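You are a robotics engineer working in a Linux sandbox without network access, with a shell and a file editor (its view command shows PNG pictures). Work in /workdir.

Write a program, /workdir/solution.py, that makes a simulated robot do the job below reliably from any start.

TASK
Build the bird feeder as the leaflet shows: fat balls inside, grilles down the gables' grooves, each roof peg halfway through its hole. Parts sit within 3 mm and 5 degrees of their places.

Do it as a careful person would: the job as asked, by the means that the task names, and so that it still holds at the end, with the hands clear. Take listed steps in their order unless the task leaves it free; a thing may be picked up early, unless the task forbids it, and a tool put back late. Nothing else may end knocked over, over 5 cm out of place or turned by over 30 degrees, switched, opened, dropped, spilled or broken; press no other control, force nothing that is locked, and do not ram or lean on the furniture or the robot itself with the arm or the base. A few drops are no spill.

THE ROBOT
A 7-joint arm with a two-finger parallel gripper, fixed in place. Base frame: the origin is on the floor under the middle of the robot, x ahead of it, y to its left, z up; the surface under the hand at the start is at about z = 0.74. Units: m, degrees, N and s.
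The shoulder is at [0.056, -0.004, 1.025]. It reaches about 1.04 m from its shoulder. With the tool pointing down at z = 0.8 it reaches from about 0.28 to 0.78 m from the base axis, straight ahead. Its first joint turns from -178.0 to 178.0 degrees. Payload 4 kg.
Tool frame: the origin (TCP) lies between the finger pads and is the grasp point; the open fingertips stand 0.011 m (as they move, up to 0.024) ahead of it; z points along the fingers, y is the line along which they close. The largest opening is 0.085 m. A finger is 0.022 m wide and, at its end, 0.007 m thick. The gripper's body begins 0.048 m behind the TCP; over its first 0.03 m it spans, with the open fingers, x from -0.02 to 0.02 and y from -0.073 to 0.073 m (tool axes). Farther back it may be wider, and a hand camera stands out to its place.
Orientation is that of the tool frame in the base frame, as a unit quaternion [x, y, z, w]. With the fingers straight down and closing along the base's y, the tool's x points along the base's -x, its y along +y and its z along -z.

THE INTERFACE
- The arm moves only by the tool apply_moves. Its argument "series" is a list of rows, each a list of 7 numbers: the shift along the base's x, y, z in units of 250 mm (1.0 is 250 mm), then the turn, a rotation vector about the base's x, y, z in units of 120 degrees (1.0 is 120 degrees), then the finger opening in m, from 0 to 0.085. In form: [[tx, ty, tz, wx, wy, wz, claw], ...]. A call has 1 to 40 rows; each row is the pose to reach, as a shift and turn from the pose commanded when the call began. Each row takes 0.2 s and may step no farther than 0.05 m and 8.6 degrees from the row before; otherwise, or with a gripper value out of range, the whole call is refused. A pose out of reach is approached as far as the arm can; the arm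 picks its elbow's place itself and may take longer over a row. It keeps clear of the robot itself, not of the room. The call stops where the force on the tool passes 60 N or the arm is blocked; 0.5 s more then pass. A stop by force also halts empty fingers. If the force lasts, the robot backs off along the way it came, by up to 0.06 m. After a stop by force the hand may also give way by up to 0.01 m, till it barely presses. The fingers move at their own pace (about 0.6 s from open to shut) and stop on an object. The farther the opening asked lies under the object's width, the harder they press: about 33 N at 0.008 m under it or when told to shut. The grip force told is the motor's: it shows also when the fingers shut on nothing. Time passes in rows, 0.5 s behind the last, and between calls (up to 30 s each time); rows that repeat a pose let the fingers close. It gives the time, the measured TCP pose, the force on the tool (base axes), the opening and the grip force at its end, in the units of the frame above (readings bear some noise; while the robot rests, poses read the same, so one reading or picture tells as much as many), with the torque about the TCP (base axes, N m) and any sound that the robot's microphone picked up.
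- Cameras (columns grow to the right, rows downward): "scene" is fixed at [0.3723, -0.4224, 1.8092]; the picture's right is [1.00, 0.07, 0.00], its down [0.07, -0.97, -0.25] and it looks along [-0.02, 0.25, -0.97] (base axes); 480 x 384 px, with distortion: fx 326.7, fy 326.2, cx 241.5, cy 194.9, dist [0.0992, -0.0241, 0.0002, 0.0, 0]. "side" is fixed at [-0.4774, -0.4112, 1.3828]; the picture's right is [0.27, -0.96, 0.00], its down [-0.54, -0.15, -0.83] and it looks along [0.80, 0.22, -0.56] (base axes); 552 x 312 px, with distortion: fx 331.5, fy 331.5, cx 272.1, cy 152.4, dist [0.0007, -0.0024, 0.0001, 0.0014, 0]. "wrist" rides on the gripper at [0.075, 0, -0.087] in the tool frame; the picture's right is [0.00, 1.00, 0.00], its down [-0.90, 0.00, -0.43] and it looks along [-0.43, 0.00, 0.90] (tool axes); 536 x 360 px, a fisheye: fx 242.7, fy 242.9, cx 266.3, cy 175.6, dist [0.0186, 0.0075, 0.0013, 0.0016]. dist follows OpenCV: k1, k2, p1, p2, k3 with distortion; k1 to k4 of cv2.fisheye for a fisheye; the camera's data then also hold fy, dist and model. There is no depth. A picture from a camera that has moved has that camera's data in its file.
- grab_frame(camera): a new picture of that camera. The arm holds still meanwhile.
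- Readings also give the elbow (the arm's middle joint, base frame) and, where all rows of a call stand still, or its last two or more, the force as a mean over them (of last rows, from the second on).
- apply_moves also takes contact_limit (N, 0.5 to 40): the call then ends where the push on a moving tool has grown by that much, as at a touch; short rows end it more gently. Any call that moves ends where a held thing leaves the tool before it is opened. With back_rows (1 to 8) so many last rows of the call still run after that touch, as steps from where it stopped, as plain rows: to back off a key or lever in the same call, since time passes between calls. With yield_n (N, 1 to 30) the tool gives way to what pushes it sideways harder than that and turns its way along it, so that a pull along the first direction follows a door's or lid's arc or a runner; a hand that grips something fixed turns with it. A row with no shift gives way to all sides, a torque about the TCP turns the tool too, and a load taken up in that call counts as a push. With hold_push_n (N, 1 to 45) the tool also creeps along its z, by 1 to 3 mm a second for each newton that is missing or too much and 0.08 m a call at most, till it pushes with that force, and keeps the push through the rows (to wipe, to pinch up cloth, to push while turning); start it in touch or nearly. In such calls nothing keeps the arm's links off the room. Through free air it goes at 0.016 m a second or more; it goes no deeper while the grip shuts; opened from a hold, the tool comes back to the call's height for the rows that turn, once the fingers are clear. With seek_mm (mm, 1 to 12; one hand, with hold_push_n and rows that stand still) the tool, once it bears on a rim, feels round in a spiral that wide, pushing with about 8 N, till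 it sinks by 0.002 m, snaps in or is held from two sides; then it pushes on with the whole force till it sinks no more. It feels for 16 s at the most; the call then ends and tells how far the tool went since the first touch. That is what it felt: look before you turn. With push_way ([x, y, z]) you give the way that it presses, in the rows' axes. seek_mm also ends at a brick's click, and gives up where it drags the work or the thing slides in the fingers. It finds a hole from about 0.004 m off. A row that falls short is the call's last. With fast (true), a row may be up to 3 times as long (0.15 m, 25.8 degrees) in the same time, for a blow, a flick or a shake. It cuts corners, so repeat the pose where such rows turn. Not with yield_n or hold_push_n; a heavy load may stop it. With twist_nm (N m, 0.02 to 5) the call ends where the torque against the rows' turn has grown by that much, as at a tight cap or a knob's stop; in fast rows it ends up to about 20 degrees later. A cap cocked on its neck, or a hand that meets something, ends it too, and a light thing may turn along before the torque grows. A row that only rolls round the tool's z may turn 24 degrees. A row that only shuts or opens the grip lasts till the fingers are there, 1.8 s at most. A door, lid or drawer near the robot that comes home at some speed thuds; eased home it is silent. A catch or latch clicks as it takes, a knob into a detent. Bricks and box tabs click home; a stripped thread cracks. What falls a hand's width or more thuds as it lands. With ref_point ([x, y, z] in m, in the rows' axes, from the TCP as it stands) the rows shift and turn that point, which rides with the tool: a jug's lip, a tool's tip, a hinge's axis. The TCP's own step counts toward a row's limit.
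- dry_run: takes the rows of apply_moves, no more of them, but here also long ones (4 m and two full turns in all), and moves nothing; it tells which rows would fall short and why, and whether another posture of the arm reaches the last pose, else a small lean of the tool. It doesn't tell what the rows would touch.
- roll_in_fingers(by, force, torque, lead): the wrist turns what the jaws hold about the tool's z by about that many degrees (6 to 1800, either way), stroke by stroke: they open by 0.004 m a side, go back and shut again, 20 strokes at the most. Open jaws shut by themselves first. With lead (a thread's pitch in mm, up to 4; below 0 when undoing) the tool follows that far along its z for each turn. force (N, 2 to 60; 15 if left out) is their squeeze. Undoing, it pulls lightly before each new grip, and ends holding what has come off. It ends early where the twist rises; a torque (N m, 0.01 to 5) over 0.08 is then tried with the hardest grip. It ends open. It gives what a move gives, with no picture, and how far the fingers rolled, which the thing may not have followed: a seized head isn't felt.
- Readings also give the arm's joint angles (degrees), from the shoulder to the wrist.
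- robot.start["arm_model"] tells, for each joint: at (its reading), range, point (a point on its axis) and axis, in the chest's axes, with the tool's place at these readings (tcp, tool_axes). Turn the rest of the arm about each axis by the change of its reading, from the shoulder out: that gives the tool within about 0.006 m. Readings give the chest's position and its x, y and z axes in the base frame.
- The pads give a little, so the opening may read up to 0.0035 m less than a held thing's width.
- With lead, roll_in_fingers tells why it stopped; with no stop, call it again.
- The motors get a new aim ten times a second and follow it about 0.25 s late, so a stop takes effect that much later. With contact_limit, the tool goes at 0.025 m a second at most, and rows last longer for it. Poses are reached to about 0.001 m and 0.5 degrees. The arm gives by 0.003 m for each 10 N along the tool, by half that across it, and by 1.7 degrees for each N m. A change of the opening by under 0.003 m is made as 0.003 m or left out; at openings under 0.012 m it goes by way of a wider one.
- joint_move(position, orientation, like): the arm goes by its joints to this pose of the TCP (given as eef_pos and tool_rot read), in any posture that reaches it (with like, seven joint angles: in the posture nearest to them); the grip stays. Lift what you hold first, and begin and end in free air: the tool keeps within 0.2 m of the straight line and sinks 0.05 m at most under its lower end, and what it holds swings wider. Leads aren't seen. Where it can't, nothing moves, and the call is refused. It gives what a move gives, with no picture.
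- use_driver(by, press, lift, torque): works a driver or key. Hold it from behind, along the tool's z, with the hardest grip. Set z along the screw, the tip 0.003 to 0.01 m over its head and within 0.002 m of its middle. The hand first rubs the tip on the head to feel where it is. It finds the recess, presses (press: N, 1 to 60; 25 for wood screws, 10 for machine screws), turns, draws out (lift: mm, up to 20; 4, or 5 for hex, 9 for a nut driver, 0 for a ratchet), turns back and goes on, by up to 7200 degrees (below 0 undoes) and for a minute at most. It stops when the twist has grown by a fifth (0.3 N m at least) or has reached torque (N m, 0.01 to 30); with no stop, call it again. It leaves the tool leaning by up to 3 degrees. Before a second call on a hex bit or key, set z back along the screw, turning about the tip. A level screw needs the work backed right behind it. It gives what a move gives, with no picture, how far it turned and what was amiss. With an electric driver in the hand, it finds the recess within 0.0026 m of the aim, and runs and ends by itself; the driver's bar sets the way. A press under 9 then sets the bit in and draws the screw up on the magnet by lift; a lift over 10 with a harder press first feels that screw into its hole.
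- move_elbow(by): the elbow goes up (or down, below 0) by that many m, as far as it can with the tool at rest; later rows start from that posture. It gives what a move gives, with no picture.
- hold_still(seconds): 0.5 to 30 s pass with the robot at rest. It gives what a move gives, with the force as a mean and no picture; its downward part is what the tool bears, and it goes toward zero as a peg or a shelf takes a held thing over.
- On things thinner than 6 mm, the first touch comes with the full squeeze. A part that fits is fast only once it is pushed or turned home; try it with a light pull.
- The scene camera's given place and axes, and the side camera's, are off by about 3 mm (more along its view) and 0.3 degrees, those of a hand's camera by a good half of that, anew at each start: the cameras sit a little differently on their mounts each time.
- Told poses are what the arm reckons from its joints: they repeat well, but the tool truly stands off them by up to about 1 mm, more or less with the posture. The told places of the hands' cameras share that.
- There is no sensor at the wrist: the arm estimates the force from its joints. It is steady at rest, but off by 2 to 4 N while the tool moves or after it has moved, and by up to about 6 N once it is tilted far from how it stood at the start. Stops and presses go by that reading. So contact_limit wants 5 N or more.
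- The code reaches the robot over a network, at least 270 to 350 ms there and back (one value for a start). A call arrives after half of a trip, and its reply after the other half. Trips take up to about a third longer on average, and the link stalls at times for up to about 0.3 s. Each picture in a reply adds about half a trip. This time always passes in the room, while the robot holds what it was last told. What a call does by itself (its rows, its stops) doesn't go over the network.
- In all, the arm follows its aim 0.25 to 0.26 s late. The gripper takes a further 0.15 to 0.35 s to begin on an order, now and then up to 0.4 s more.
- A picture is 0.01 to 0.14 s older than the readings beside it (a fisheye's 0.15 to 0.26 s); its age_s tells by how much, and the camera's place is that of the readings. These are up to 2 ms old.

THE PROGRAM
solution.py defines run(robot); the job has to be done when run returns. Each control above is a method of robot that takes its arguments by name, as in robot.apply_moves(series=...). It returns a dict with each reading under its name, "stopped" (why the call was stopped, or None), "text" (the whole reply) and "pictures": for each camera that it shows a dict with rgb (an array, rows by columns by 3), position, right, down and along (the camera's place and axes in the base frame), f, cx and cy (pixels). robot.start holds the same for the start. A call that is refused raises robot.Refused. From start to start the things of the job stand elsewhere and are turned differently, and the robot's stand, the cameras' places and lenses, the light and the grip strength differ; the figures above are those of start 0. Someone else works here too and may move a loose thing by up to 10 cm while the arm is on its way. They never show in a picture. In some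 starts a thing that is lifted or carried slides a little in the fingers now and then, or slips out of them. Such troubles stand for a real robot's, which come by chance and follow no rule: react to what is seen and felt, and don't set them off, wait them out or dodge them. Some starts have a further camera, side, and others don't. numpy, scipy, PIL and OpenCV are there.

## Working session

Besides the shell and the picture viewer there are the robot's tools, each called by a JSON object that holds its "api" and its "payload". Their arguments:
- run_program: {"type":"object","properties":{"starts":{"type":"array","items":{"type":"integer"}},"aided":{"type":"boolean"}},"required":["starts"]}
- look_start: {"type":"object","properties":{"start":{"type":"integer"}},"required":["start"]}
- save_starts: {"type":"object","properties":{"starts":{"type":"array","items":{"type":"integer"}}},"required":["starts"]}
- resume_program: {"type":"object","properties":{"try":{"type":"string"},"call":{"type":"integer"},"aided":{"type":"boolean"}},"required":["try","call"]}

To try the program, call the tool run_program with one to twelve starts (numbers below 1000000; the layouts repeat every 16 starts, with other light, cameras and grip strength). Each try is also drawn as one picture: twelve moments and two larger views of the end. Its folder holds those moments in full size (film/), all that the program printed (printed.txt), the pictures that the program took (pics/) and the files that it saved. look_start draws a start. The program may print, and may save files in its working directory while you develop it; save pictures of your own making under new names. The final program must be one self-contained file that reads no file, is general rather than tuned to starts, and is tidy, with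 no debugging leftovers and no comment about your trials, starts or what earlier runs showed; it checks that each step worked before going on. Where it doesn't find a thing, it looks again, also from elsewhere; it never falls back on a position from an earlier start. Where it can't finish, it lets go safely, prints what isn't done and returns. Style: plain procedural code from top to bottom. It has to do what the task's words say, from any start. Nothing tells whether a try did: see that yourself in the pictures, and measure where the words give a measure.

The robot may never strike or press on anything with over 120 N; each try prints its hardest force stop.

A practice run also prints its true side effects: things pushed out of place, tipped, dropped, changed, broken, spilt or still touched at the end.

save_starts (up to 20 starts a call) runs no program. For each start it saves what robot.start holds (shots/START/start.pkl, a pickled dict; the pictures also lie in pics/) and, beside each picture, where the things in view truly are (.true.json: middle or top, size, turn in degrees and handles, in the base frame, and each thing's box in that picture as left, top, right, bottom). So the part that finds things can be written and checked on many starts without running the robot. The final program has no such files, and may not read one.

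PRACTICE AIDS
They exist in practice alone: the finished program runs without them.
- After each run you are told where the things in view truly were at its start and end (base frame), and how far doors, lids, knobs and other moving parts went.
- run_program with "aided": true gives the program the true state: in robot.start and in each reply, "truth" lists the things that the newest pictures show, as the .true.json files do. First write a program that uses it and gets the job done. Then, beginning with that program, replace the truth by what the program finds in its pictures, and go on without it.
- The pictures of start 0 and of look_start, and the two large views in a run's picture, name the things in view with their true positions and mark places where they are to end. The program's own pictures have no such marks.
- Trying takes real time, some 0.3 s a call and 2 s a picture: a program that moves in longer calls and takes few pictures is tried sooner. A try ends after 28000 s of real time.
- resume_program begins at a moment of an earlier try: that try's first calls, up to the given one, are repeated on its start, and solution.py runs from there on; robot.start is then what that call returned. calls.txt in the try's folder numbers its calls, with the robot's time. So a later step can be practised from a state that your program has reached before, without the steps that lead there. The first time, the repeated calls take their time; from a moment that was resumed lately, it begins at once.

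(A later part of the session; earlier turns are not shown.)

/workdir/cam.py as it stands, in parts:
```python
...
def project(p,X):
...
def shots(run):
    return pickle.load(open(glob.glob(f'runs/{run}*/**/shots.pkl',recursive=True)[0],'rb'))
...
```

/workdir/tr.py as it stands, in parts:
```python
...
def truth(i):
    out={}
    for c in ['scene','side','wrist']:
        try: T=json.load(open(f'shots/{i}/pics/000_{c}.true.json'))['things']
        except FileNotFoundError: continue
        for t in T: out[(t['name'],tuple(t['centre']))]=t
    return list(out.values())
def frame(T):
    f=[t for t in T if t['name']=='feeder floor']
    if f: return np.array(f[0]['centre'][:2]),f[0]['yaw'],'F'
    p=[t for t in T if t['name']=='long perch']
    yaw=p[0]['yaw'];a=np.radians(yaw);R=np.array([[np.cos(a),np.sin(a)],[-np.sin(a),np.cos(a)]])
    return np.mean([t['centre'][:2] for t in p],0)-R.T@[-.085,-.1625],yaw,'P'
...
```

View /workdir/v/a.png

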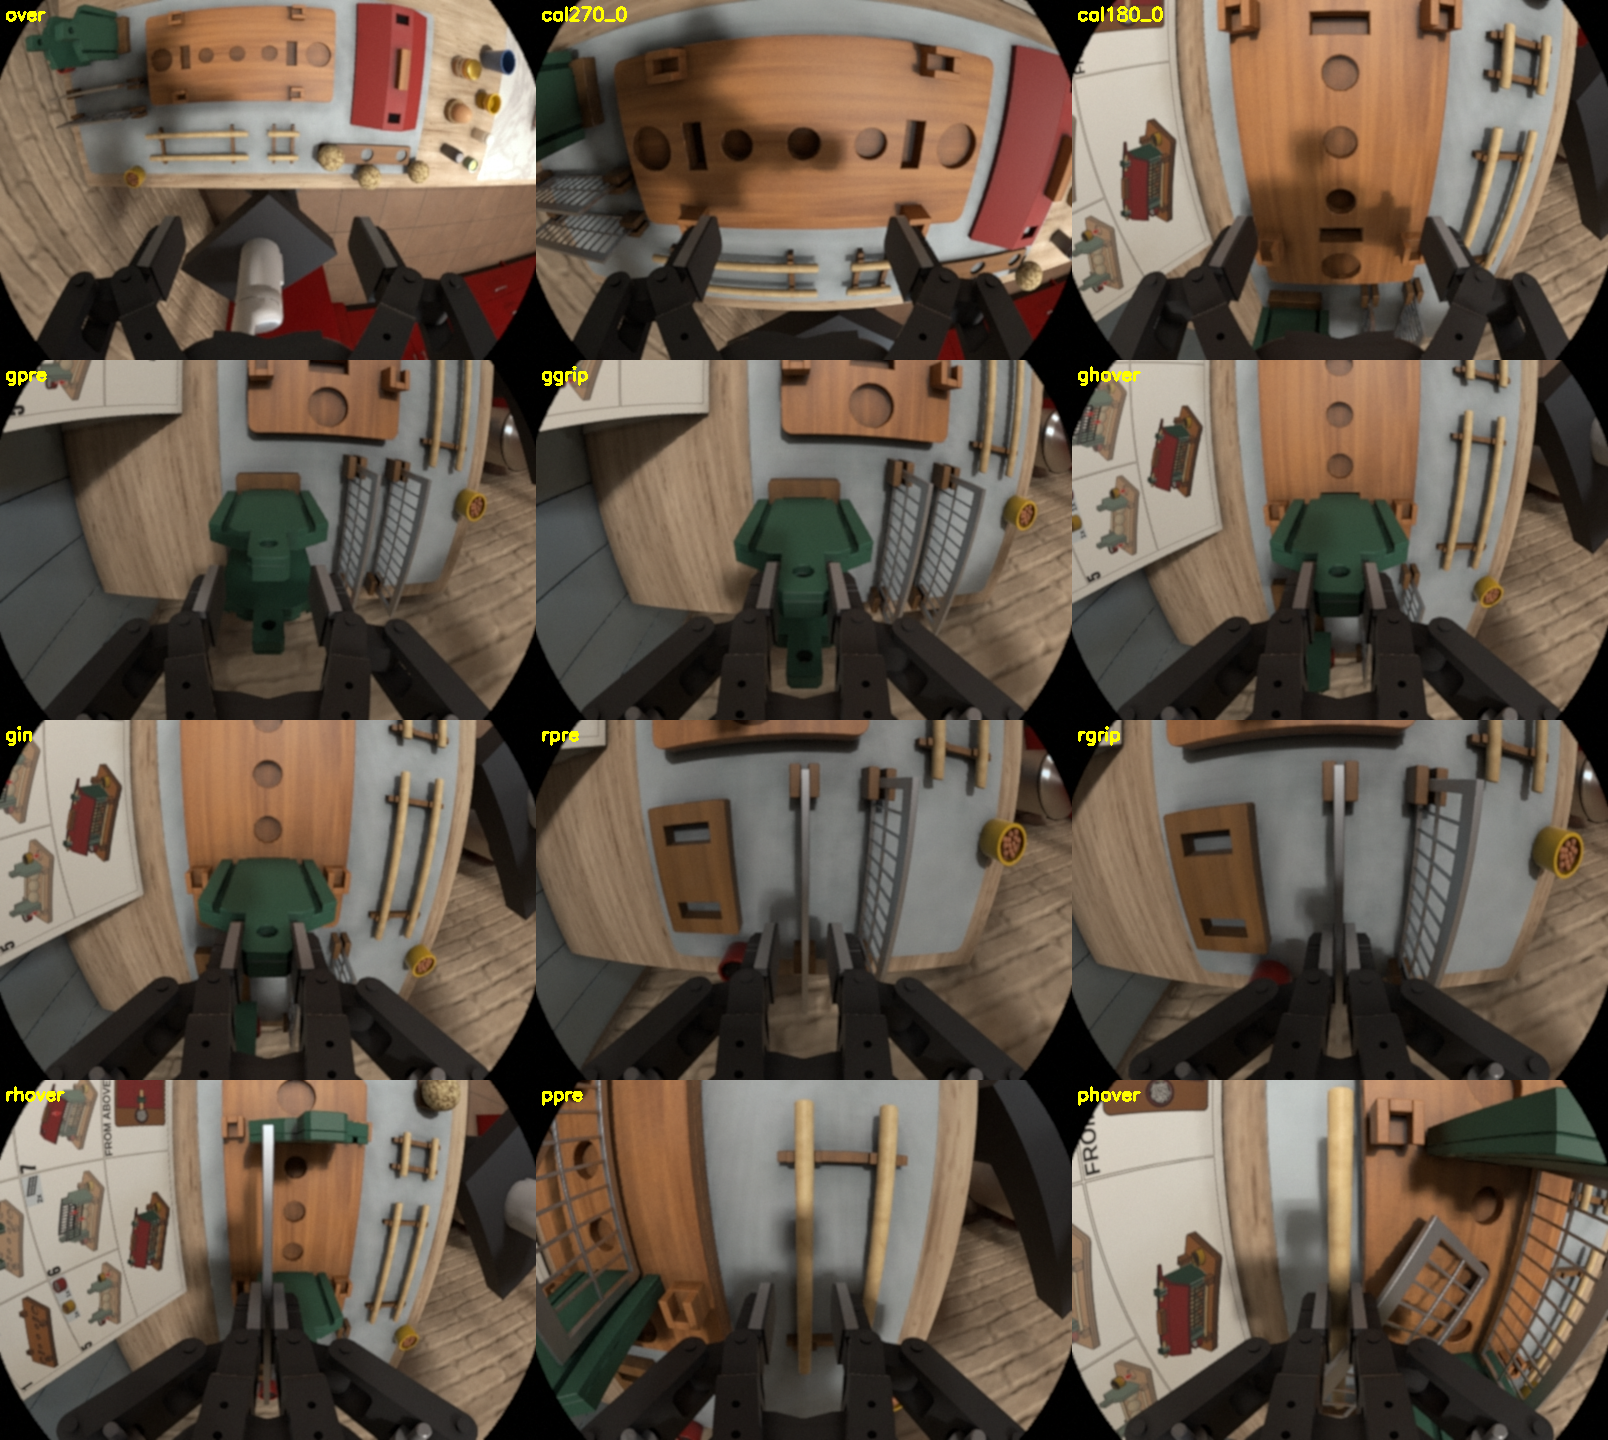

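View /workdir/v/b.png

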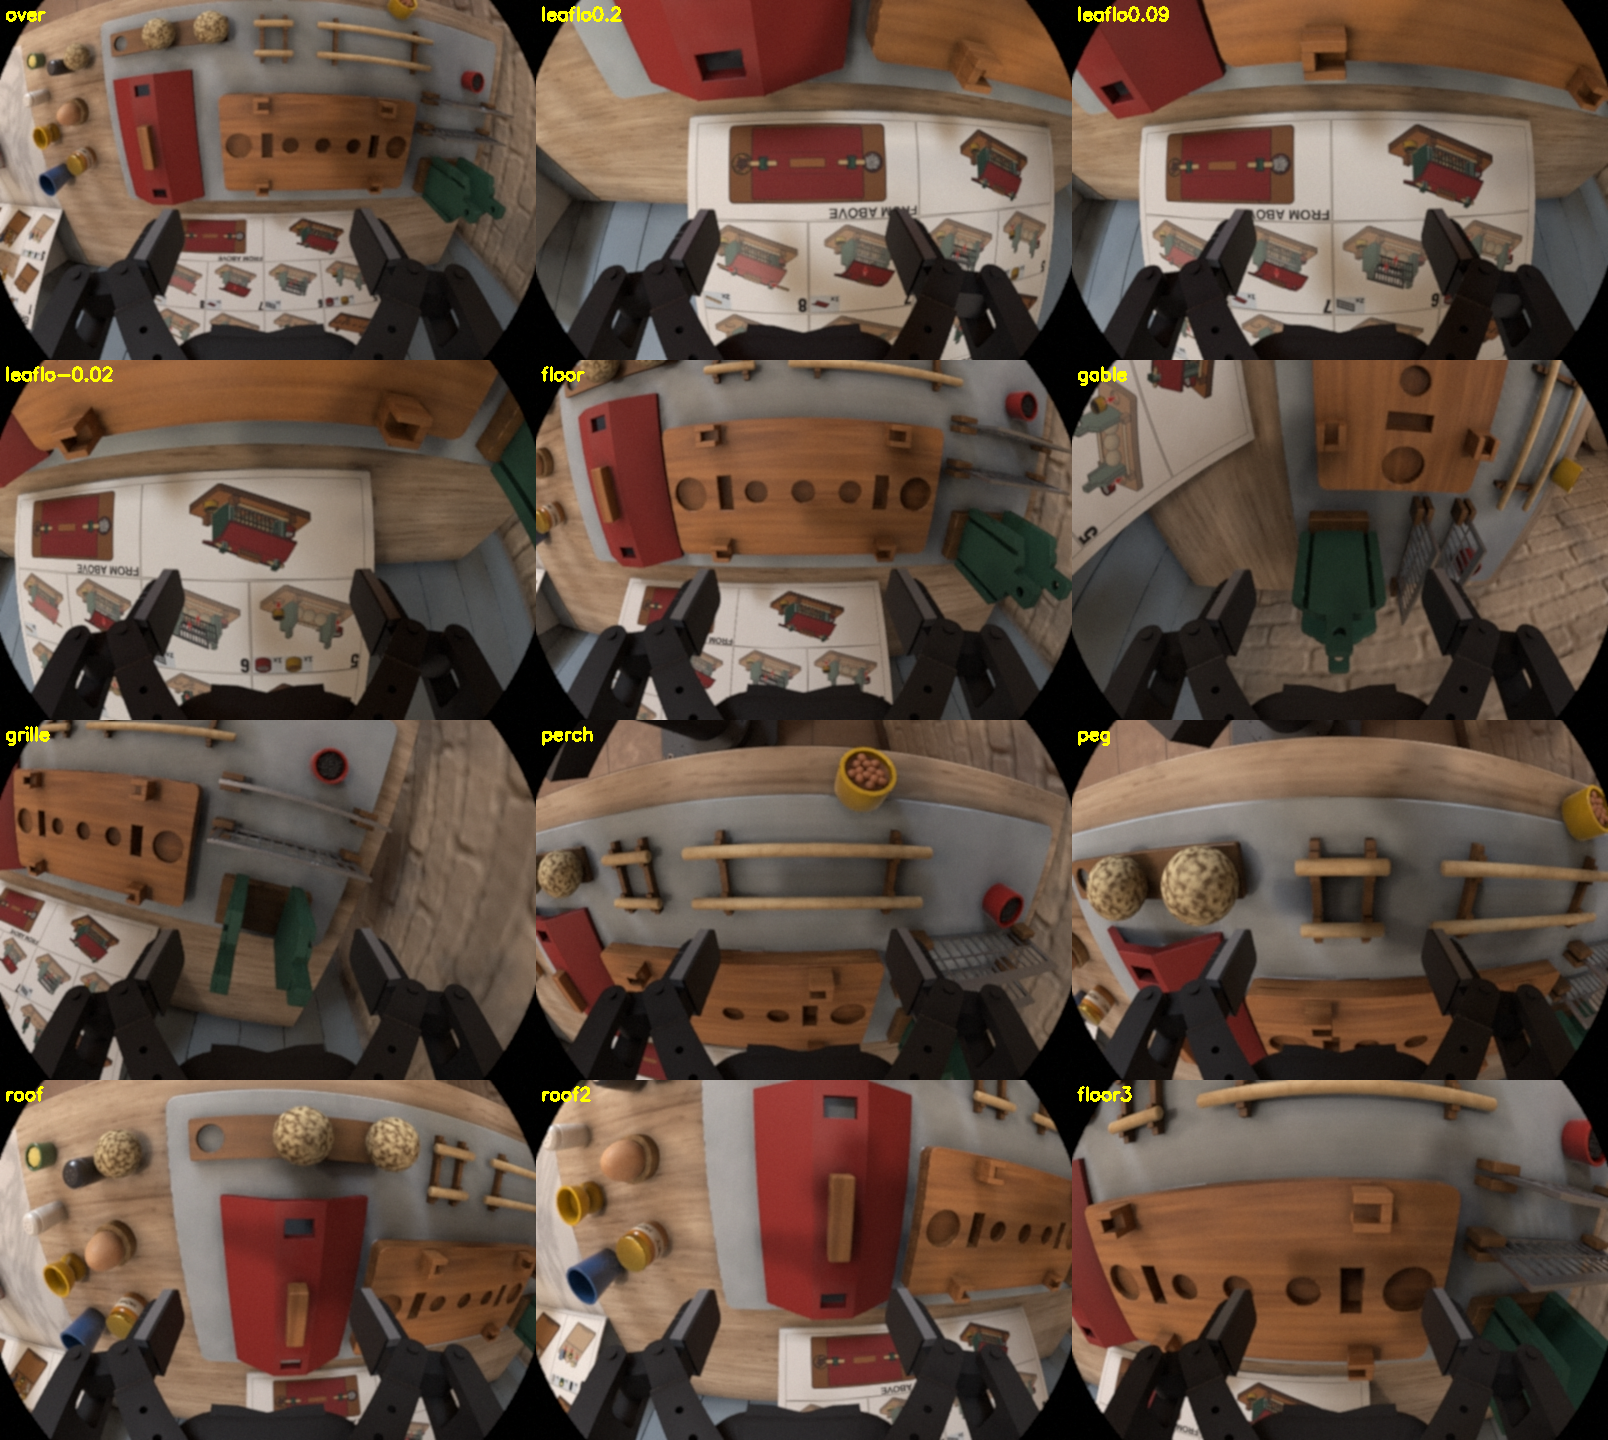

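```bash
cd /workdir; df -h . | tail -1; du -sh runs shots; ls runs/006_start0 runs/006_start0/pics | head -30; cat runs/006_start0/pics/$(ls runs/006_start0/pics | grep json | sed -n 5p); head -c 1500 runs/006_start0/calls.txt; echo; grep -n STOP runs/006_start0/printed.txt | cut -c1-420 | head -8; python - <<'E'
import pickle
s=pickle.load(open('shots/0/start.pkl','rb'))
print(s.keys()); print(s['arm_model']); print({k:v for k,v in s['pictures']['wrist'].items() if k!='rgb'})
E
```

```text
/dev/vda        252G  1.6G   80G   2% /
102M	runs
88M	shots
runs/006_start0:
calls.txt
film
film.png
pics
printed.txt
shots.pkl
solution.py

runs/006_start0/pics:
000_scene.json
000_scene.png
000_side.json
000_side.png
000_wrist.json
000_wrist.png
004_wrist.json
004_wrist.png
006_wrist.json
006_wrist.png
009_wrist.json
009_wrist.png
011_wrist.json
011_wrist.png
014_wrist.json
014_wrist.png
016_wrist.json
016_wrist.png
019_wrist.json
019_wrist.png
{"position": [0.4339, -0.3286, 0.9539], "right": [-0.7087, -0.7054, -0.0058], "down": [-0.6399, 0.6395, 0.4262], "along": [-0.2969, 0.3058, -0.9046], "f": 242.7, "cx": 266.3, "cy": 175.6, "fy": 242.9, "dist": [0.0186, 0.0075, 0.0013, 0.0016], "model": "fisheye", "age_s": 0.166}1 3.1 s apply_moves
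2 13.2 s joint_move
3 13.5 s grab_frame
4 15.9 s apply_moves
5 16.3 s grab_frame
6 18.3 s apply_moves
7 18.6 s grab_frame
8 22.1 s apply_moves
9 22.4 s grab_frame
10 25.9 s apply_moves
11 26.2 s grab_frame
12 29.7 s apply_moves
13 30.0 s grab_frame
14 31.8 s apply_moves
15 32.2 s grab_frame
16 34.8 s apply_moves
17 35.1 s grab_frame
18 36.9 s apply_moves
19 39.3 s apply_moves
20 40.4 s apply_moves
21 41.4 s apply_moves
22 42.5 s apply_moves
23 42.9 s grab_frame
24 44.3 s apply_moves
25 45.4 s apply_moves
26 46.4 s apply_moves
27 47.5 s apply_moves
28 49.3 s apply_moves
29 49.7 s grab_frame
30 51.6 s apply_moves
31 53.0 s apply_moves
32 53.4 s grab_frame
33 55.2 s apply_moves
34 56.9 s apply_moves
35 58.0 s apply_moves
36 59.1 s apply_moves
37 60.1 s apply_moves
38 60.5 s grab_frame
39 63.0 s apply_moves
40 63.4 s grab_frame
41 64.9 s hold_still
42 66.5 s apply_moves
43 67.8 s apply_moves
44 68.2 s grab_frame
45 70.2 s apply_moves
46 71.4 s apply_moves
47 72.5 s apply_moves
48 73.5 s apply_moves
49 73.9 s grab_frame
50 75.5 s apply_moves
51 76.8 s apply_moves
52 77.8 s apply_moves
53 78.9 s apply_moves
54 80.7 s apply_moves
55 81.1 s grab_frame
56 83.2 s apply_moves
57 84.7 s apply_moves
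58 85.0 s grab_frame
59 87.9 s apply_moves
60 89.6 s apply_moves
61 90.7 s apply_moves
62 91.8 s apply_moves
63 92.8 s apply_moves
64 93.9 s apply_moves
65 94.9 s apply_moves
66 96.0 s apply_moves
67 96.3 s grab_frame
68 98.1 s apply_moves
69 98.5 s grab_frame
70 100.0 s ho
dict_keys(['stopped', 'text', 'clock', 'eef_pos', 'tool_rot', 'ft_force', 'ft_torque', 'width', 'finger_force', 'joint angles', 'elbow', 'chest position', 'chest axes', 'pictures', 'arm_model'])
{'at': [-41.61, 47.87, -88.62, 91.2, 48.1, 88.01, 131.93], 'range': [[-175.0, 175.0], [-126.0, 126.0], [-175.0, 175.0], [2.0, 145.0], [-175.0, 175.0], [-117.0, 117.0], [-175.0, 175.0]], 'point': [[0.06, 0.0, -0.1284], [0.0564, -0.004, 0.0], [0.1689, -0.1124, 0.1411], [0.2824, -0.213, 0.287], [0.4178, -0.0544, 0.285], [0.488, 0.0248, 0.2817], [0.4886, 0.0249, 0.1142]], 'axis': [[0.0, 0.0, 1.0], [0.664, 0.7477, 0.0], [-0.5546, 0.4925, -0.6708], [-0.4854, 0.4632, 0.7415], [-0.6641, -0.747, 0.0319], [-0.7474, 0.6644, -0.0037], [-0.0047, 0.0003, 1.0]], 'slides': [False, False, False, False, False, False, False], 'tcp': [0.4893, 0.0249, -0.0278], 'tool_axes': [[-1.0, -0.0053, -0.0047], [-0.0053, 1.0, -0.0003], [0.0047, -0.0003, -1.0]]}
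{'position': array([0.4133, 0.0244, 1.0839]), 'right': array([-0.0068,  1.    ,  0.0012]), 'down': array([0.9001, 0.0056, 0.4356]), 'along': array([ 0.4356,  0.004 , -0.9002]), 'f': 242.7, 'cx': 266.3, 'cy': 175.6, 'fy': 242.9, 'dist': array([0.0186, 0.0075, 0.0013, 0.0016]), 'model': 'fisheye', 'age_s': 0.188}
```

```bash
mkdir -p /workdir/src && cd /workdir && cat > src/a_geometry.py <<'E'
"""Builds the bird feeder in the leaflet's order, guided by the wrist camera.

Lengths are in mm, angles in degrees, poses are 4 x 4 matrices. Work is done in the bench frame:
its origin is the middle of the feeder floor's top, x runs along the floor and y toward the leaflet.
"""
from itertools import product
from types import SimpleNamespace as Record

import cv2
import numpy as np
from numpy.linalg import inv, norm
from scipy.spatial import ConvexHull
from scipy.spatial.transform import Rotation

X, Y, Z = np.eye(3)
TABLE, BOARD = -36.0, -24.0
S = Record()


# ---------------------------------------------------------------- poses and solids

def shift(x=0.0, y=0.0, z=0.0):
    T = np.eye(4)
    T[:3, 3] = x, y, z
    return T


def turn(x=0.0, y=0.0, z=0.0):
    T = np.eye(4)
    T[:3, :3] = cv2.Rodrigues(np.radians([x, y, z]))[0]
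    return T


def apply(T, points):
    return np.asarray(points, float) @ T[:3, :3].T + T[:3, 3]


def turn_between(A, B):
    return Rotation.from_matrix(B[:3, :3] @ A[:3, :3].T).as_rotvec(degrees=True)


def nudge(T, step):
    """T shifted by step[:3] and turned about its own origin by the rotation vector step[3:]."""
    moved = turn(*step[3:]) @ T
    moved[:3, 3] = T[:3, 3] + step[:3]
    return moved


def difference(A, B):
    return np.r_[B[:3, 3] - A[:3, 3], turn_between(A, B)]


def bearing(vector):
    return np.degrees(np.arctan2(vector[1], vector[0]))


def wrap(angle):
    return (angle + 180) % 360 - 180


def box(x0, x1, y0, y1, z0, z1):
    return np.array(list(product((x0, x1), (y0, y1), (z0, z1))), float)


def ring(centre, radius, u=X, v=Y, count=24):
    a = np.arange(count)[:, None] * 2 * np.pi / count
    return np.array(centre, float) + radius * (np.cos(a) * u + np.sin(a) * v)


def sphere(radius, count):
    k = np.arange(count) + 0.5
    z, a = 1 - 2 * k / count, 2.39996 * k
    return radius * np.c_[np.sqrt(1 - z * z) * np.cos(a), np.sqrt(1 - z * z) * np.sin(a), z]


def planes_of(points):
    return np.unique(ConvexHull(points).equations.round(5), axis=0)


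def depth_in(planes, points):
    return -(points @ planes[:, :3].T + planes[:, 3]).max(axis=1)


def line(a, b, side, other):
    """Samples along an edge: place, direction and the normals of the two faces that meet there."""
    a, b = np.array(a, float), np.array(b, float)
    length = norm(b - a)
    count = int(max(1, round(0.8 * length ** 0.7)))
    share = (np.arange(count)[:, None] + 1) / (count + 1)
    return np.c_[a + share * (b - a), np.tile(np.r_[(b - a) / length, side, other], (count, 1))]


def mark(corners, normal):
    """The rim of a hole or pocket in a flat face."""
    return np.vstack([line(a, b, normal, normal) for a, b in zip(corners, np.roll(corners, 1, axis=0))])


def rectangle(x0, x1, y0, y1, z):
    return np.array([(x0, y0, z), (x1, y0, z), (x1, y1, z), (x0, y1, z)], float)


def shape(solids, marks=()):
    """A rigid thing made of convex solids, with the edges by which a camera sees it."""
    planes = [planes_of(points) for points in solids]
    edges = list(marks)
    for k, points in enumerate(solids):
        hull = ConvexHull(points)
        normals = hull.equations[:, :3]
        for face, corner in product(range(len(normals)), range(3)):
            other = hull.neighbors[face, corner]
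            if other > face and normals[face] @ normals[other] < 0.9999:
                samples = line(*points[np.delete(hull.simplices[face], corner)], normals[face], normals[other])
                for inside in planes[:k] + planes[k + 1:]:
                    samples = samples[depth_in(inside, samples[:, :3]) < -0.2]
                edges.append(samples)
    points = np.vstack(solids)
    return Record(solids=solids, planes=planes, edges=np.vstack(edges), points=points)


def placed(T, solids):
    return [apply(T, points) for points in solids]


DIRECTIONS = np.vstack([sphere(1, 120), np.eye(3), -np.eye(3)])


def obstacle_set(solids):
    ways = np.vstack([DIRECTIONS] + [planes_of(points)[:, :3] for points in solids if len(points) < 20])
    ways = -np.unique(ways.round(3), axis=0)
    points, starts = np.vstack(solids), np.cumsum([0] + [len(points) for points in solids[:-1]])
    return Record(points=points, starts=starts, ways=ways, near=np.minimum.reduceat(points @ ways.T, starts))


def clearance(T, solids, obstacles):
    """A lower bound of the distance between solids carried at T and a set of obstacles."""
    points, starts = apply(T, np.vstack(solids)), np.cumsum([0] + [len(points) for points in solids[:-1]])
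    axes = T[:3, :3].T
    own = np.vstack([axes, np.cross(axes[:, None], np.eye(3)).reshape(9, 3)])
    own = own[norm(own, axis=1) > 0.05]
    own = np.vstack([own, -own]) / np.tile(norm(own, axis=1), 2)[:, None]
    near = np.hstack([obstacles.near, np.minimum.reduceat(obstacles.points @ own.T, obstacles.starts)])
    far = np.maximum.reduceat(points @ np.vstack([obstacles.ways, own]).T, starts)
    return (near[:, None] - far).max(axis=2).min()

E
cat > t_bench.py <<'E'
import sys,pickle,glob,time
exec(open('src/a_geometry.py').read())
from cam import project
from tr import truth,frame
def bench(pics):
    res=5
    gx,gy=np.meshgrid(np.arange(-400,1300,res),np.arange(-900,900,res))
    P=np.stack([gx,gy,np.full(gx.shape,765.)],-1)/1000
    tot=0;n=0
    for p in pics:
        uv=project(p,P).astype(np.float32)
        g=cv2.GaussianBlur(p['rgb'].astype(np.float32),(0,0),1)+8
        f=np.log(g[...,0]/g[...,2])
        im=cv2.remap(f,uv[...,0],uv[...,1],cv2.INTER_LINEAR,borderValue=float(np.median(f)))
        tot=tot+im
    im=(tot/len(pics)).astype(np.float32)
    best=(-9,)
    u,v=np.meshgrid(np.arange(-450,451,res),np.arange(-450,451,res))
    for yaw in range(0,360,3):
        c,s=np.cos(np.radians(yaw)),np.sin(np.radians(yaw))
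        x,y=c*u+s*v,-s*u+c*v
        floor=(abs(x)<160)&(abs(y)<80)
        board=(x>-360)&(x<195)&(y>-220)&(y<112)&~((abs(x)<168)&(abs(y)<88))
        k=floor/floor.sum()-board/board.sum()
        r=cv2.filter2D(im,-1,k.astype(np.float32))
        j=np.unravel_index(r.argmax(),r.shape)
        if r[j]>best[0]: best=(r[j],gx[j],gy[j],yaw)
    return best,im
ims=[]
for i in range(16):
    s=pickle.load(open(f'shots/{i}/start.pkl','rb'))
    c,yaw,w=frame(truth(i));t=time.time()
    b,im=bench([s['pictures']['scene']])
    print(i,w,round(b[0],2),(np.array(b[1:3])-c*1000).round(),wrap(b[3]-yaw),round(time.time()-t,1))
    ims.append(cv2.resize(s['pictures']['scene']['rgb'][...,::-1],None,fx=.8,fy=.8))
cv2.imwrite('v/o.png',np.vstack([np.hstack(ims[k:k+4]) for k in range(0,16,4)]))
E
python t_bench.py
```

```text
0 F 1.2 [-621.  430.] -117.0 0.8
1 P 0.63 [9. 5.] 0.0 0.8
2 F 1.02 [-900. -250.] -90.0 0.8
3 F 0.67 [ 8. -6.] 0.0 0.8
4 F 0.54 [-3.  0.] 0.0 0.8
5 F 0.68 [-835.   35.] 90.0 0.7
6 P 1.07 [-681.  370.] -162.0 0.7
7 F 0.66 [4. 1.] 0.0 0.8
8 P 0.7 [ 2. -5.] 0.0 0.8
9 F 0.66 [ 5. -5.] 0.0 0.8
10 F 0.67 [5. 0.] 0.0 0.8
11 F 0.61 [0. 0.] 0.0 0.8
12 F 0.82 [-652.  400.] -135.0 0.8
13 F 0.71 [8. 0.] 0.0 0.7
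14 P 0.66 [3. 0.] 0.0 0.8
15 P 0.57 [-1.  0.] 0.0 0.8
```

View /workdir/v/o.png

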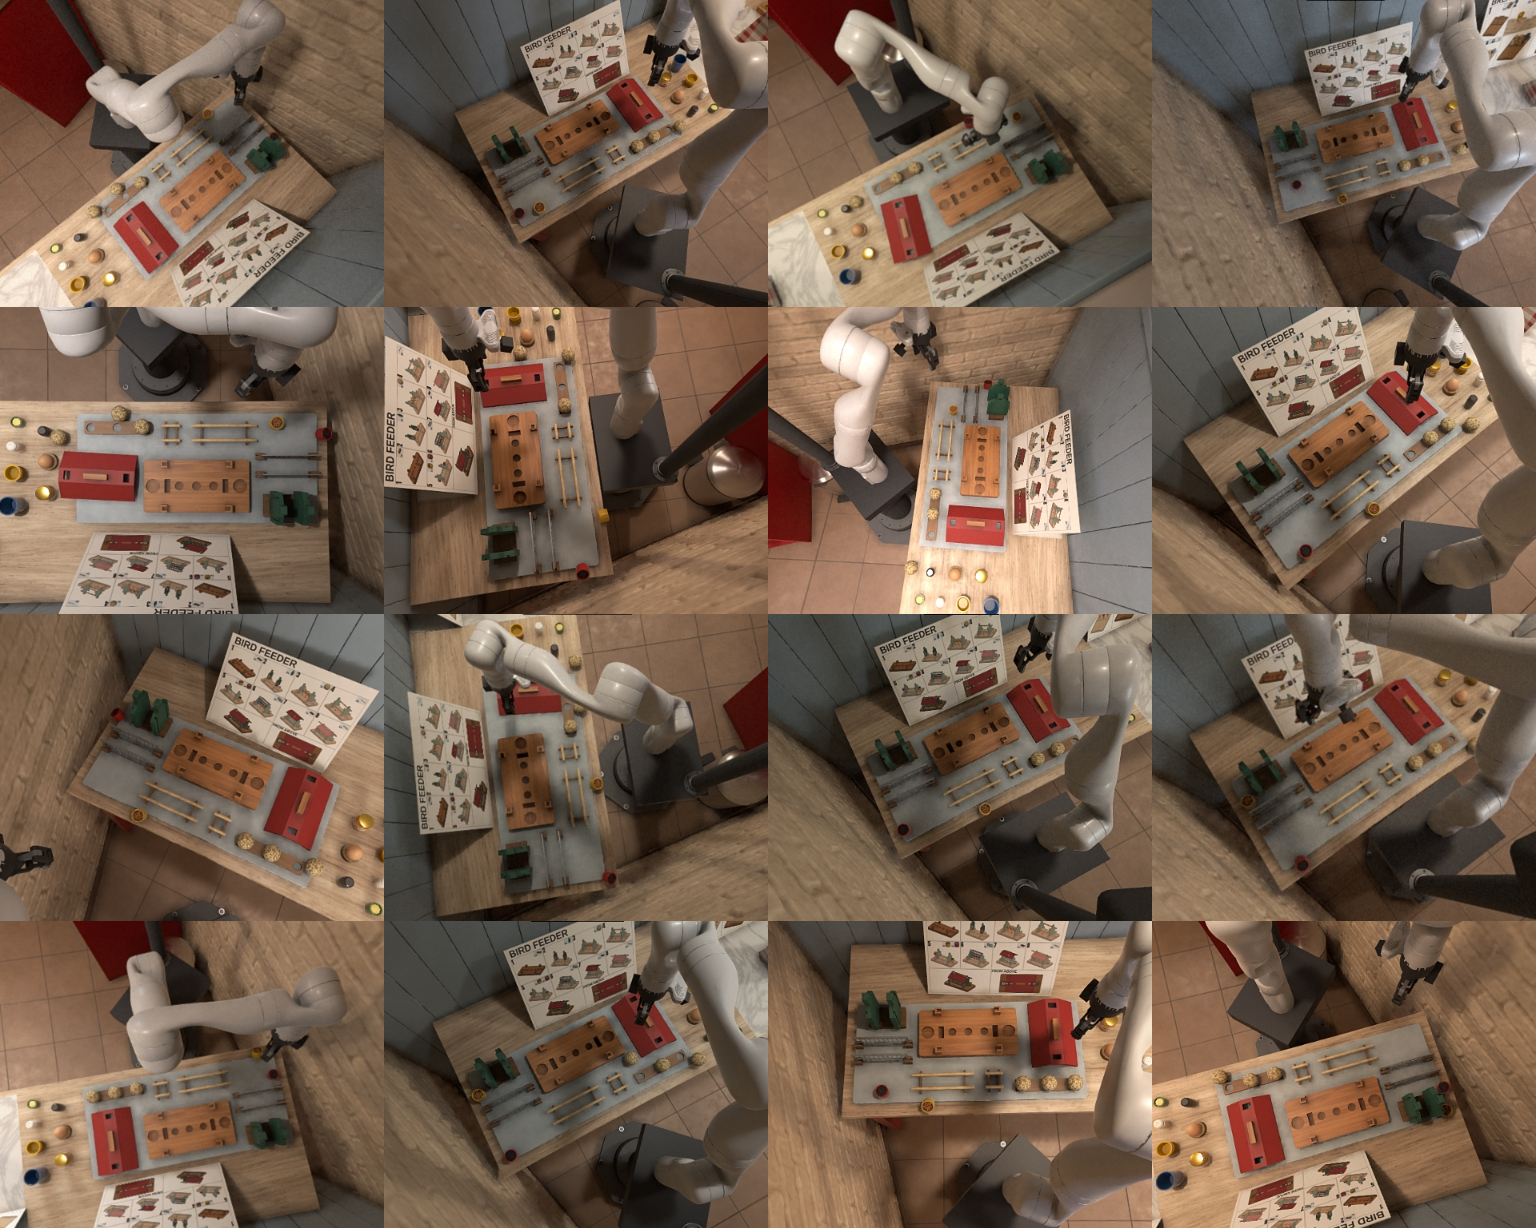

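```bash
cd /workdir && sed -i 's#f=np.log(g\[...,0\]/g\[...,2\])#f=np.log(g[...,1]/g[...,2])#; s#for i in range(16):#for i in list(range(32))+[37,53,69,85]:#' t_bench.py && python - <<'E'
s=open('/workdir/t_bench.py').read()
s=s.replace("    best=(-9,)","    best=(-9,);top=0")
s=s.replace("        j=np.unravel","        top=np.maximum(top,r);j=np.unravel")
s=s.replace("    return best,im","    top[np.hypot(gx-best[1],gy-best[2])<120]=0\n    return best,top.max()")
s=s.replace("round(time.time()-t,1))","round(im,2))")
open('/workdir/t_bench.py','w').write(s)
E
python t_bench.py | paste - - -
```

```text
0 F 0.25 [4. 0.] 0.0 0.14	1 P 0.31 [9. 5.] 0.0 0.21	2 F 0.26 [-5.  5.] 0.0 0.16
3 F 0.33 [ 8. -6.] 0.0 0.19	4 F 0.23 [-3.  0.] 0.0 0.14	5 F 0.29 [5. 0.] 0.0 0.17
6 P 0.32 [-1.  0.] 0.0 0.17	7 F 0.32 [4. 1.] 0.0 0.16	8 P 0.34 [ 2. -5.] 0.0 0.18
9 F 0.31 [ 5. -5.] 0.0 0.16	10 F 0.33 [5. 0.] 0.0 0.17	11 F 0.29 [0. 0.] 0.0 0.16
12 F 0.26 [-2.  0.] 0.0 0.16	13 F 0.35 [8. 0.] 0.0 0.19	14 P 0.32 [3. 0.] 0.0 0.16
15 P 0.25 [-1.  0.] 0.0 0.16	16 P 0.3 [-1.  0.] 0.0 0.16	17 F 0.23 [89. 95.] 177.0 0.21
18 F 0.33 [10.  0.] 0.0 0.18	19 P 0.34 [ 8. -6.] 0.0 0.19	20 F 0.29 [ 2. 10.] 0.0 0.18
21 P 0.3 [ 0. -5.] 0.0 0.16	22 F 0.32 [-6.  5.] 0.0 0.18	23 P 0.35 [9. 1.] 0.0 0.19
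24 P 0.36 [12. 10.] 0.0 0.2	25 F 0.26 [0. 0.] -180.0 0.14	26 F 0.16 [-305.  180.] -180.0 0.15
27 F 0.23 [ 0. 10.] 0.0 0.16	28 P 0.35 [9. 0.] 0.0 0.2	29 F 0.32 [3. 0.] 0.0 0.16
30 P 0.29 [-2.  0.] 0.0 0.18	31 F 0.16 [  14. -100.] -78.0 0.15	37 F 0.32 [0. 0.] 0.0 0.19
53 P 0.31 [ 0. -5.] 0.0 0.18	69 P 0.27 [ 0. -0.] 0.0 0.17	85 F 0.37 [-5. 15.] 0.0 0.21
```

```bash
cd /workdir && python - <<'E'
import pickle,cv2,numpy as np
rows=[]
for i in (17,25,26,31):
    s=pickle.load(open(f'shots/{i}/start.pkl','rb'))['pictures']
    rows.append(np.hstack([cv2.resize(s[c]['rgb'][...,::-1],(int(300*s[c]['rgb'].shape[1]/s[c]['rgb'].shape[0]),300)) for c in ('scene','side','wrist')]))
w=max(r.shape[1] for r in rows)
cv2.imwrite('v/o.png',np.vstack([np.pad(r,((0,0),(0,w-r.shape[1]),(0,0))) for r in rows]))
E
```

```text
(no output)
```

View /workdir/v/o.png

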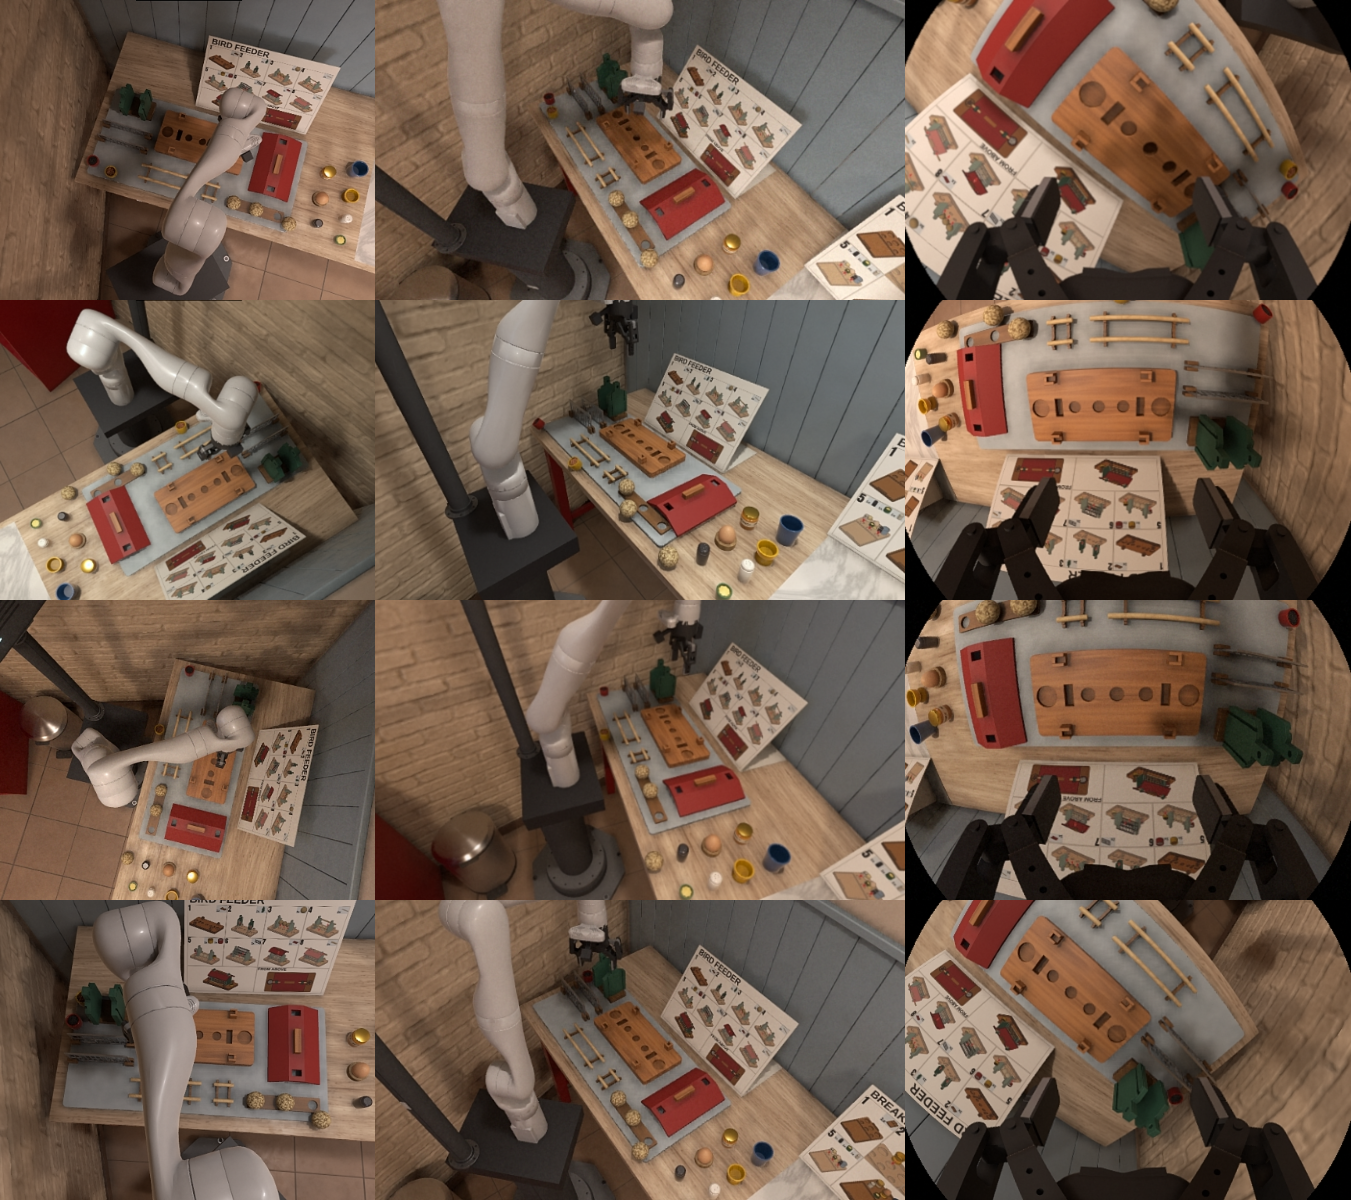

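```bash
cd /workdir && cat > src/b_models.py <<'E'

# ---------------------------------------------------------------- the kit and the gripper

def floor_shape():
    solids, marks = [box(-160, 160, -80, 80, -24, 0)], []
    for sx, sy in product((-1, 1), (-1, 1)):
        solids.append(box(86 * sx, 106.6 * sx, 55 * sy, 77 * sy, 0, 24))
    for x in (-88, 88):
        marks.append(mark(rectangle(x - 8.5, x + 8.5, -20.5, 20.5, 0), Z))
    for x, radius in ((-132, 21), (-52, 13), (0, 13), (52, 13), (132, 21)):
        marks.append(mark(ring((x, 0, 0), radius, count=16), Z))
    return shape(solids, marks)


def gable_shape():
    """Origin between the shoulders, grooves toward +x."""
    body = np.vstack([box(-8, 8, -45, 45, 0, 92), rectangle(-8, 8, -12, 12, 109.5)])
    marks = [mark(ring((8 * s, 0, 125), 5.4, Y, Z, 12), s * X) for s in (-1, 1)]
    marks += [line((8, y, 0), (8, y, 96), X, X) for y in (-34, -28, 28, 34)]
    return shape([body, box(-8, 8, -12, 12, 109.5, 142), box(-8, 8, -20, 20, -17, 0)], marks)


def grille_shape():
    return shape([box(-84, 84, -2, 2, -40, 40)])


def rod_shape(length):
    return shape([np.vstack([ring((x, 0, 0), 5, Y, Z) for x in (-length / 2, length / 2)])])


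def cup_shape():
    return shape([np.vstack([ring((0, 0, z), 20) for z in (-15, 15)])], [mark(ring((0, 0, 15), 17, count=16), Z)])


def roof_shape():
    """Origin in the middle of the ridge's top."""
    shell = np.vstack([rectangle(-112, 112, -21.4, 21.4, 0), box(-112, 112, -72, 72, -38, -30.3)])
    windows = [mark(rectangle(x - 9, x + 9, -13, 13, 0), Z) for x in (-88, 88)]
    return shape([shell, box(-34.5, 34.5, -8.5, 8.5, 0, 17.7)], windows)


def fingertip(opening):
    """How far the fingertips stand ahead of the TCP."""
    return np.sqrt(57.15 ** 2 - (opening / 2 - 5.2) ** 2) - 32.3


def finger_solids(opening):
    half, tip = opening / 2, fingertip(opening)
    knuckle = 63 + 10 * opening / 85
    links = np.vstack([box(-18, 18, half + 3, half + 20, tip - 50, tip - 40),
                       box(-18, 18, 22, knuckle, -97, -55 + opening / 4)])
    finger = [box(-11, 11, half, half + 7, tip - 38, tip), box(-11, 11, half, half + 13.5, tip - 45, tip - 7), links]
    return finger + [points * (1, -1, 1) for points in finger]


PALM = [box(-19, 19, -42, 42, -107, -50), box(-52, -30, -17, 17, -126, -87),
        np.vstack([ring((0, 0, z), 39, count=12) for z in (-107, -240)]),
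        np.vstack([ring((0, 0, z), 50, count=12) for z in (-240, -360)])]
CAMERA = [np.array([(x, y, z) for x, z in ((77, -115), (99, -105), (88, -82), (64, -93)) for y in (-14, 14)], float),
          np.array([(x, y, z) for x, z in ((30, -115), (30, -131), (77, -115), (70, -100)) for y in (-14, 14)], float),
          box(35, 80, -46, 46, -174, -144)]


def hand_solids(opening):
    return finger_solids(opening) + PALM + CAMERA

E
cat > t_col.py <<'E'
import sys,pickle,glob,time
exec(open('src/a_geometry.py').read());exec(open('src/b_models.py').read())
from cam import project,shots
from tr import truth,frame
import matplotlib; matplotlib.use('Agg'); import matplotlib.pyplot as plt
D={}
def take(p,T,c,yaw):
    B=shift(c[0]*1000,c[1]*1000,776)@turn(z=yaw)
    g=cv2.GaussianBlur(p['rgb'].astype(np.float32),(0,0),1.0)
    def at(P):
        uv=project(p,P/1000); ok=(uv[:,0]>30)&(uv[:,0]<500)&(uv[:,1]>3)&(uv[:,1]<200)
        return g[uv[ok,1].round().astype(int),uv[ok,0].round().astype(int)]
    rng=np.random.default_rng(0)
    b=at(apply(B,np.c_[rng.uniform(-200,140,500),rng.uniform(-130,-95,500),np.full(500,-24)]))
    if len(b)<100: return
    w=np.median(b,0); D.setdefault('w',[]).append(w)
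    add=lambda n,v:D.setdefault(n,[]).append(v/w)
    add('board',b[:30])
    add('table',at(apply(B,np.c_[rng.uniform(-350,350,30),rng.uniform(-255,-235,30),np.full(30,-36)])))
    for t in T:
        n=t['name'];P=shift(*np.array(t['centre'])*1000)@turn(z=t['yaw'])
        e={'feeder floor':(150,70,0),'green gable':(7,40,40),'long perch':(90,1.5,1),'short roof peg':(22,1.5,1),'fat ball':(11,11,11),'peanut cup':(12,12,10),'sunflower seed cup':(12,12,10),'red feeder roof':(100,60,3),'wire grille':(80,.5,38)}.get(n)
        if e: add(n,at(apply(P,rng.uniform(-1,1,(30,3))*e)))
for i in list(range(32))+[37,53,69,85]:
    s=pickle.load(open(f'shots/{i}/start.pkl','rb'));T=truth(i);c,yaw,_=frame(T)
    take(s['pictures']['wrist'],T,c,yaw)
for r in ('003','004','006'):
    for s in shots(r)[:12 if r!='006' else 8]:
        if s['name'][:4]!='leaf': take(s['pic'],s['truth'],s['c'],bearing(s['F'][:,0]))
print(np.round(D.pop('w')).astype(int).tolist())
fig,ax=plt.subplots(1,2,figsize=(17,9))
for n,v in D.items():
    v=np.log(np.vstack(v)+.03);a,b,l=v[:,0]-v[:,1],v[:,1]-v[:,2],v[:,1]
    ax[0].scatter(a,b,s=4,label=n);ax[1].scatter(b,l,s=4)
ax[0].legend(markerscale=4);ax[0].grid();ax[1].grid();plt.tight_layout();plt.savefig('v/o.png',dpi=85)
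E
python t_col.py
```

```text
Traceback (most recent call last):
  File "/workdir/t_col.py", line 5, in <module>
    import matplotlib; matplotlib.use('Agg'); import matplotlib.pyplot as plt
    ^^^^^^^^^^^^^^^^^
ModuleNotFoundError: No module named 'matplotlib'
```

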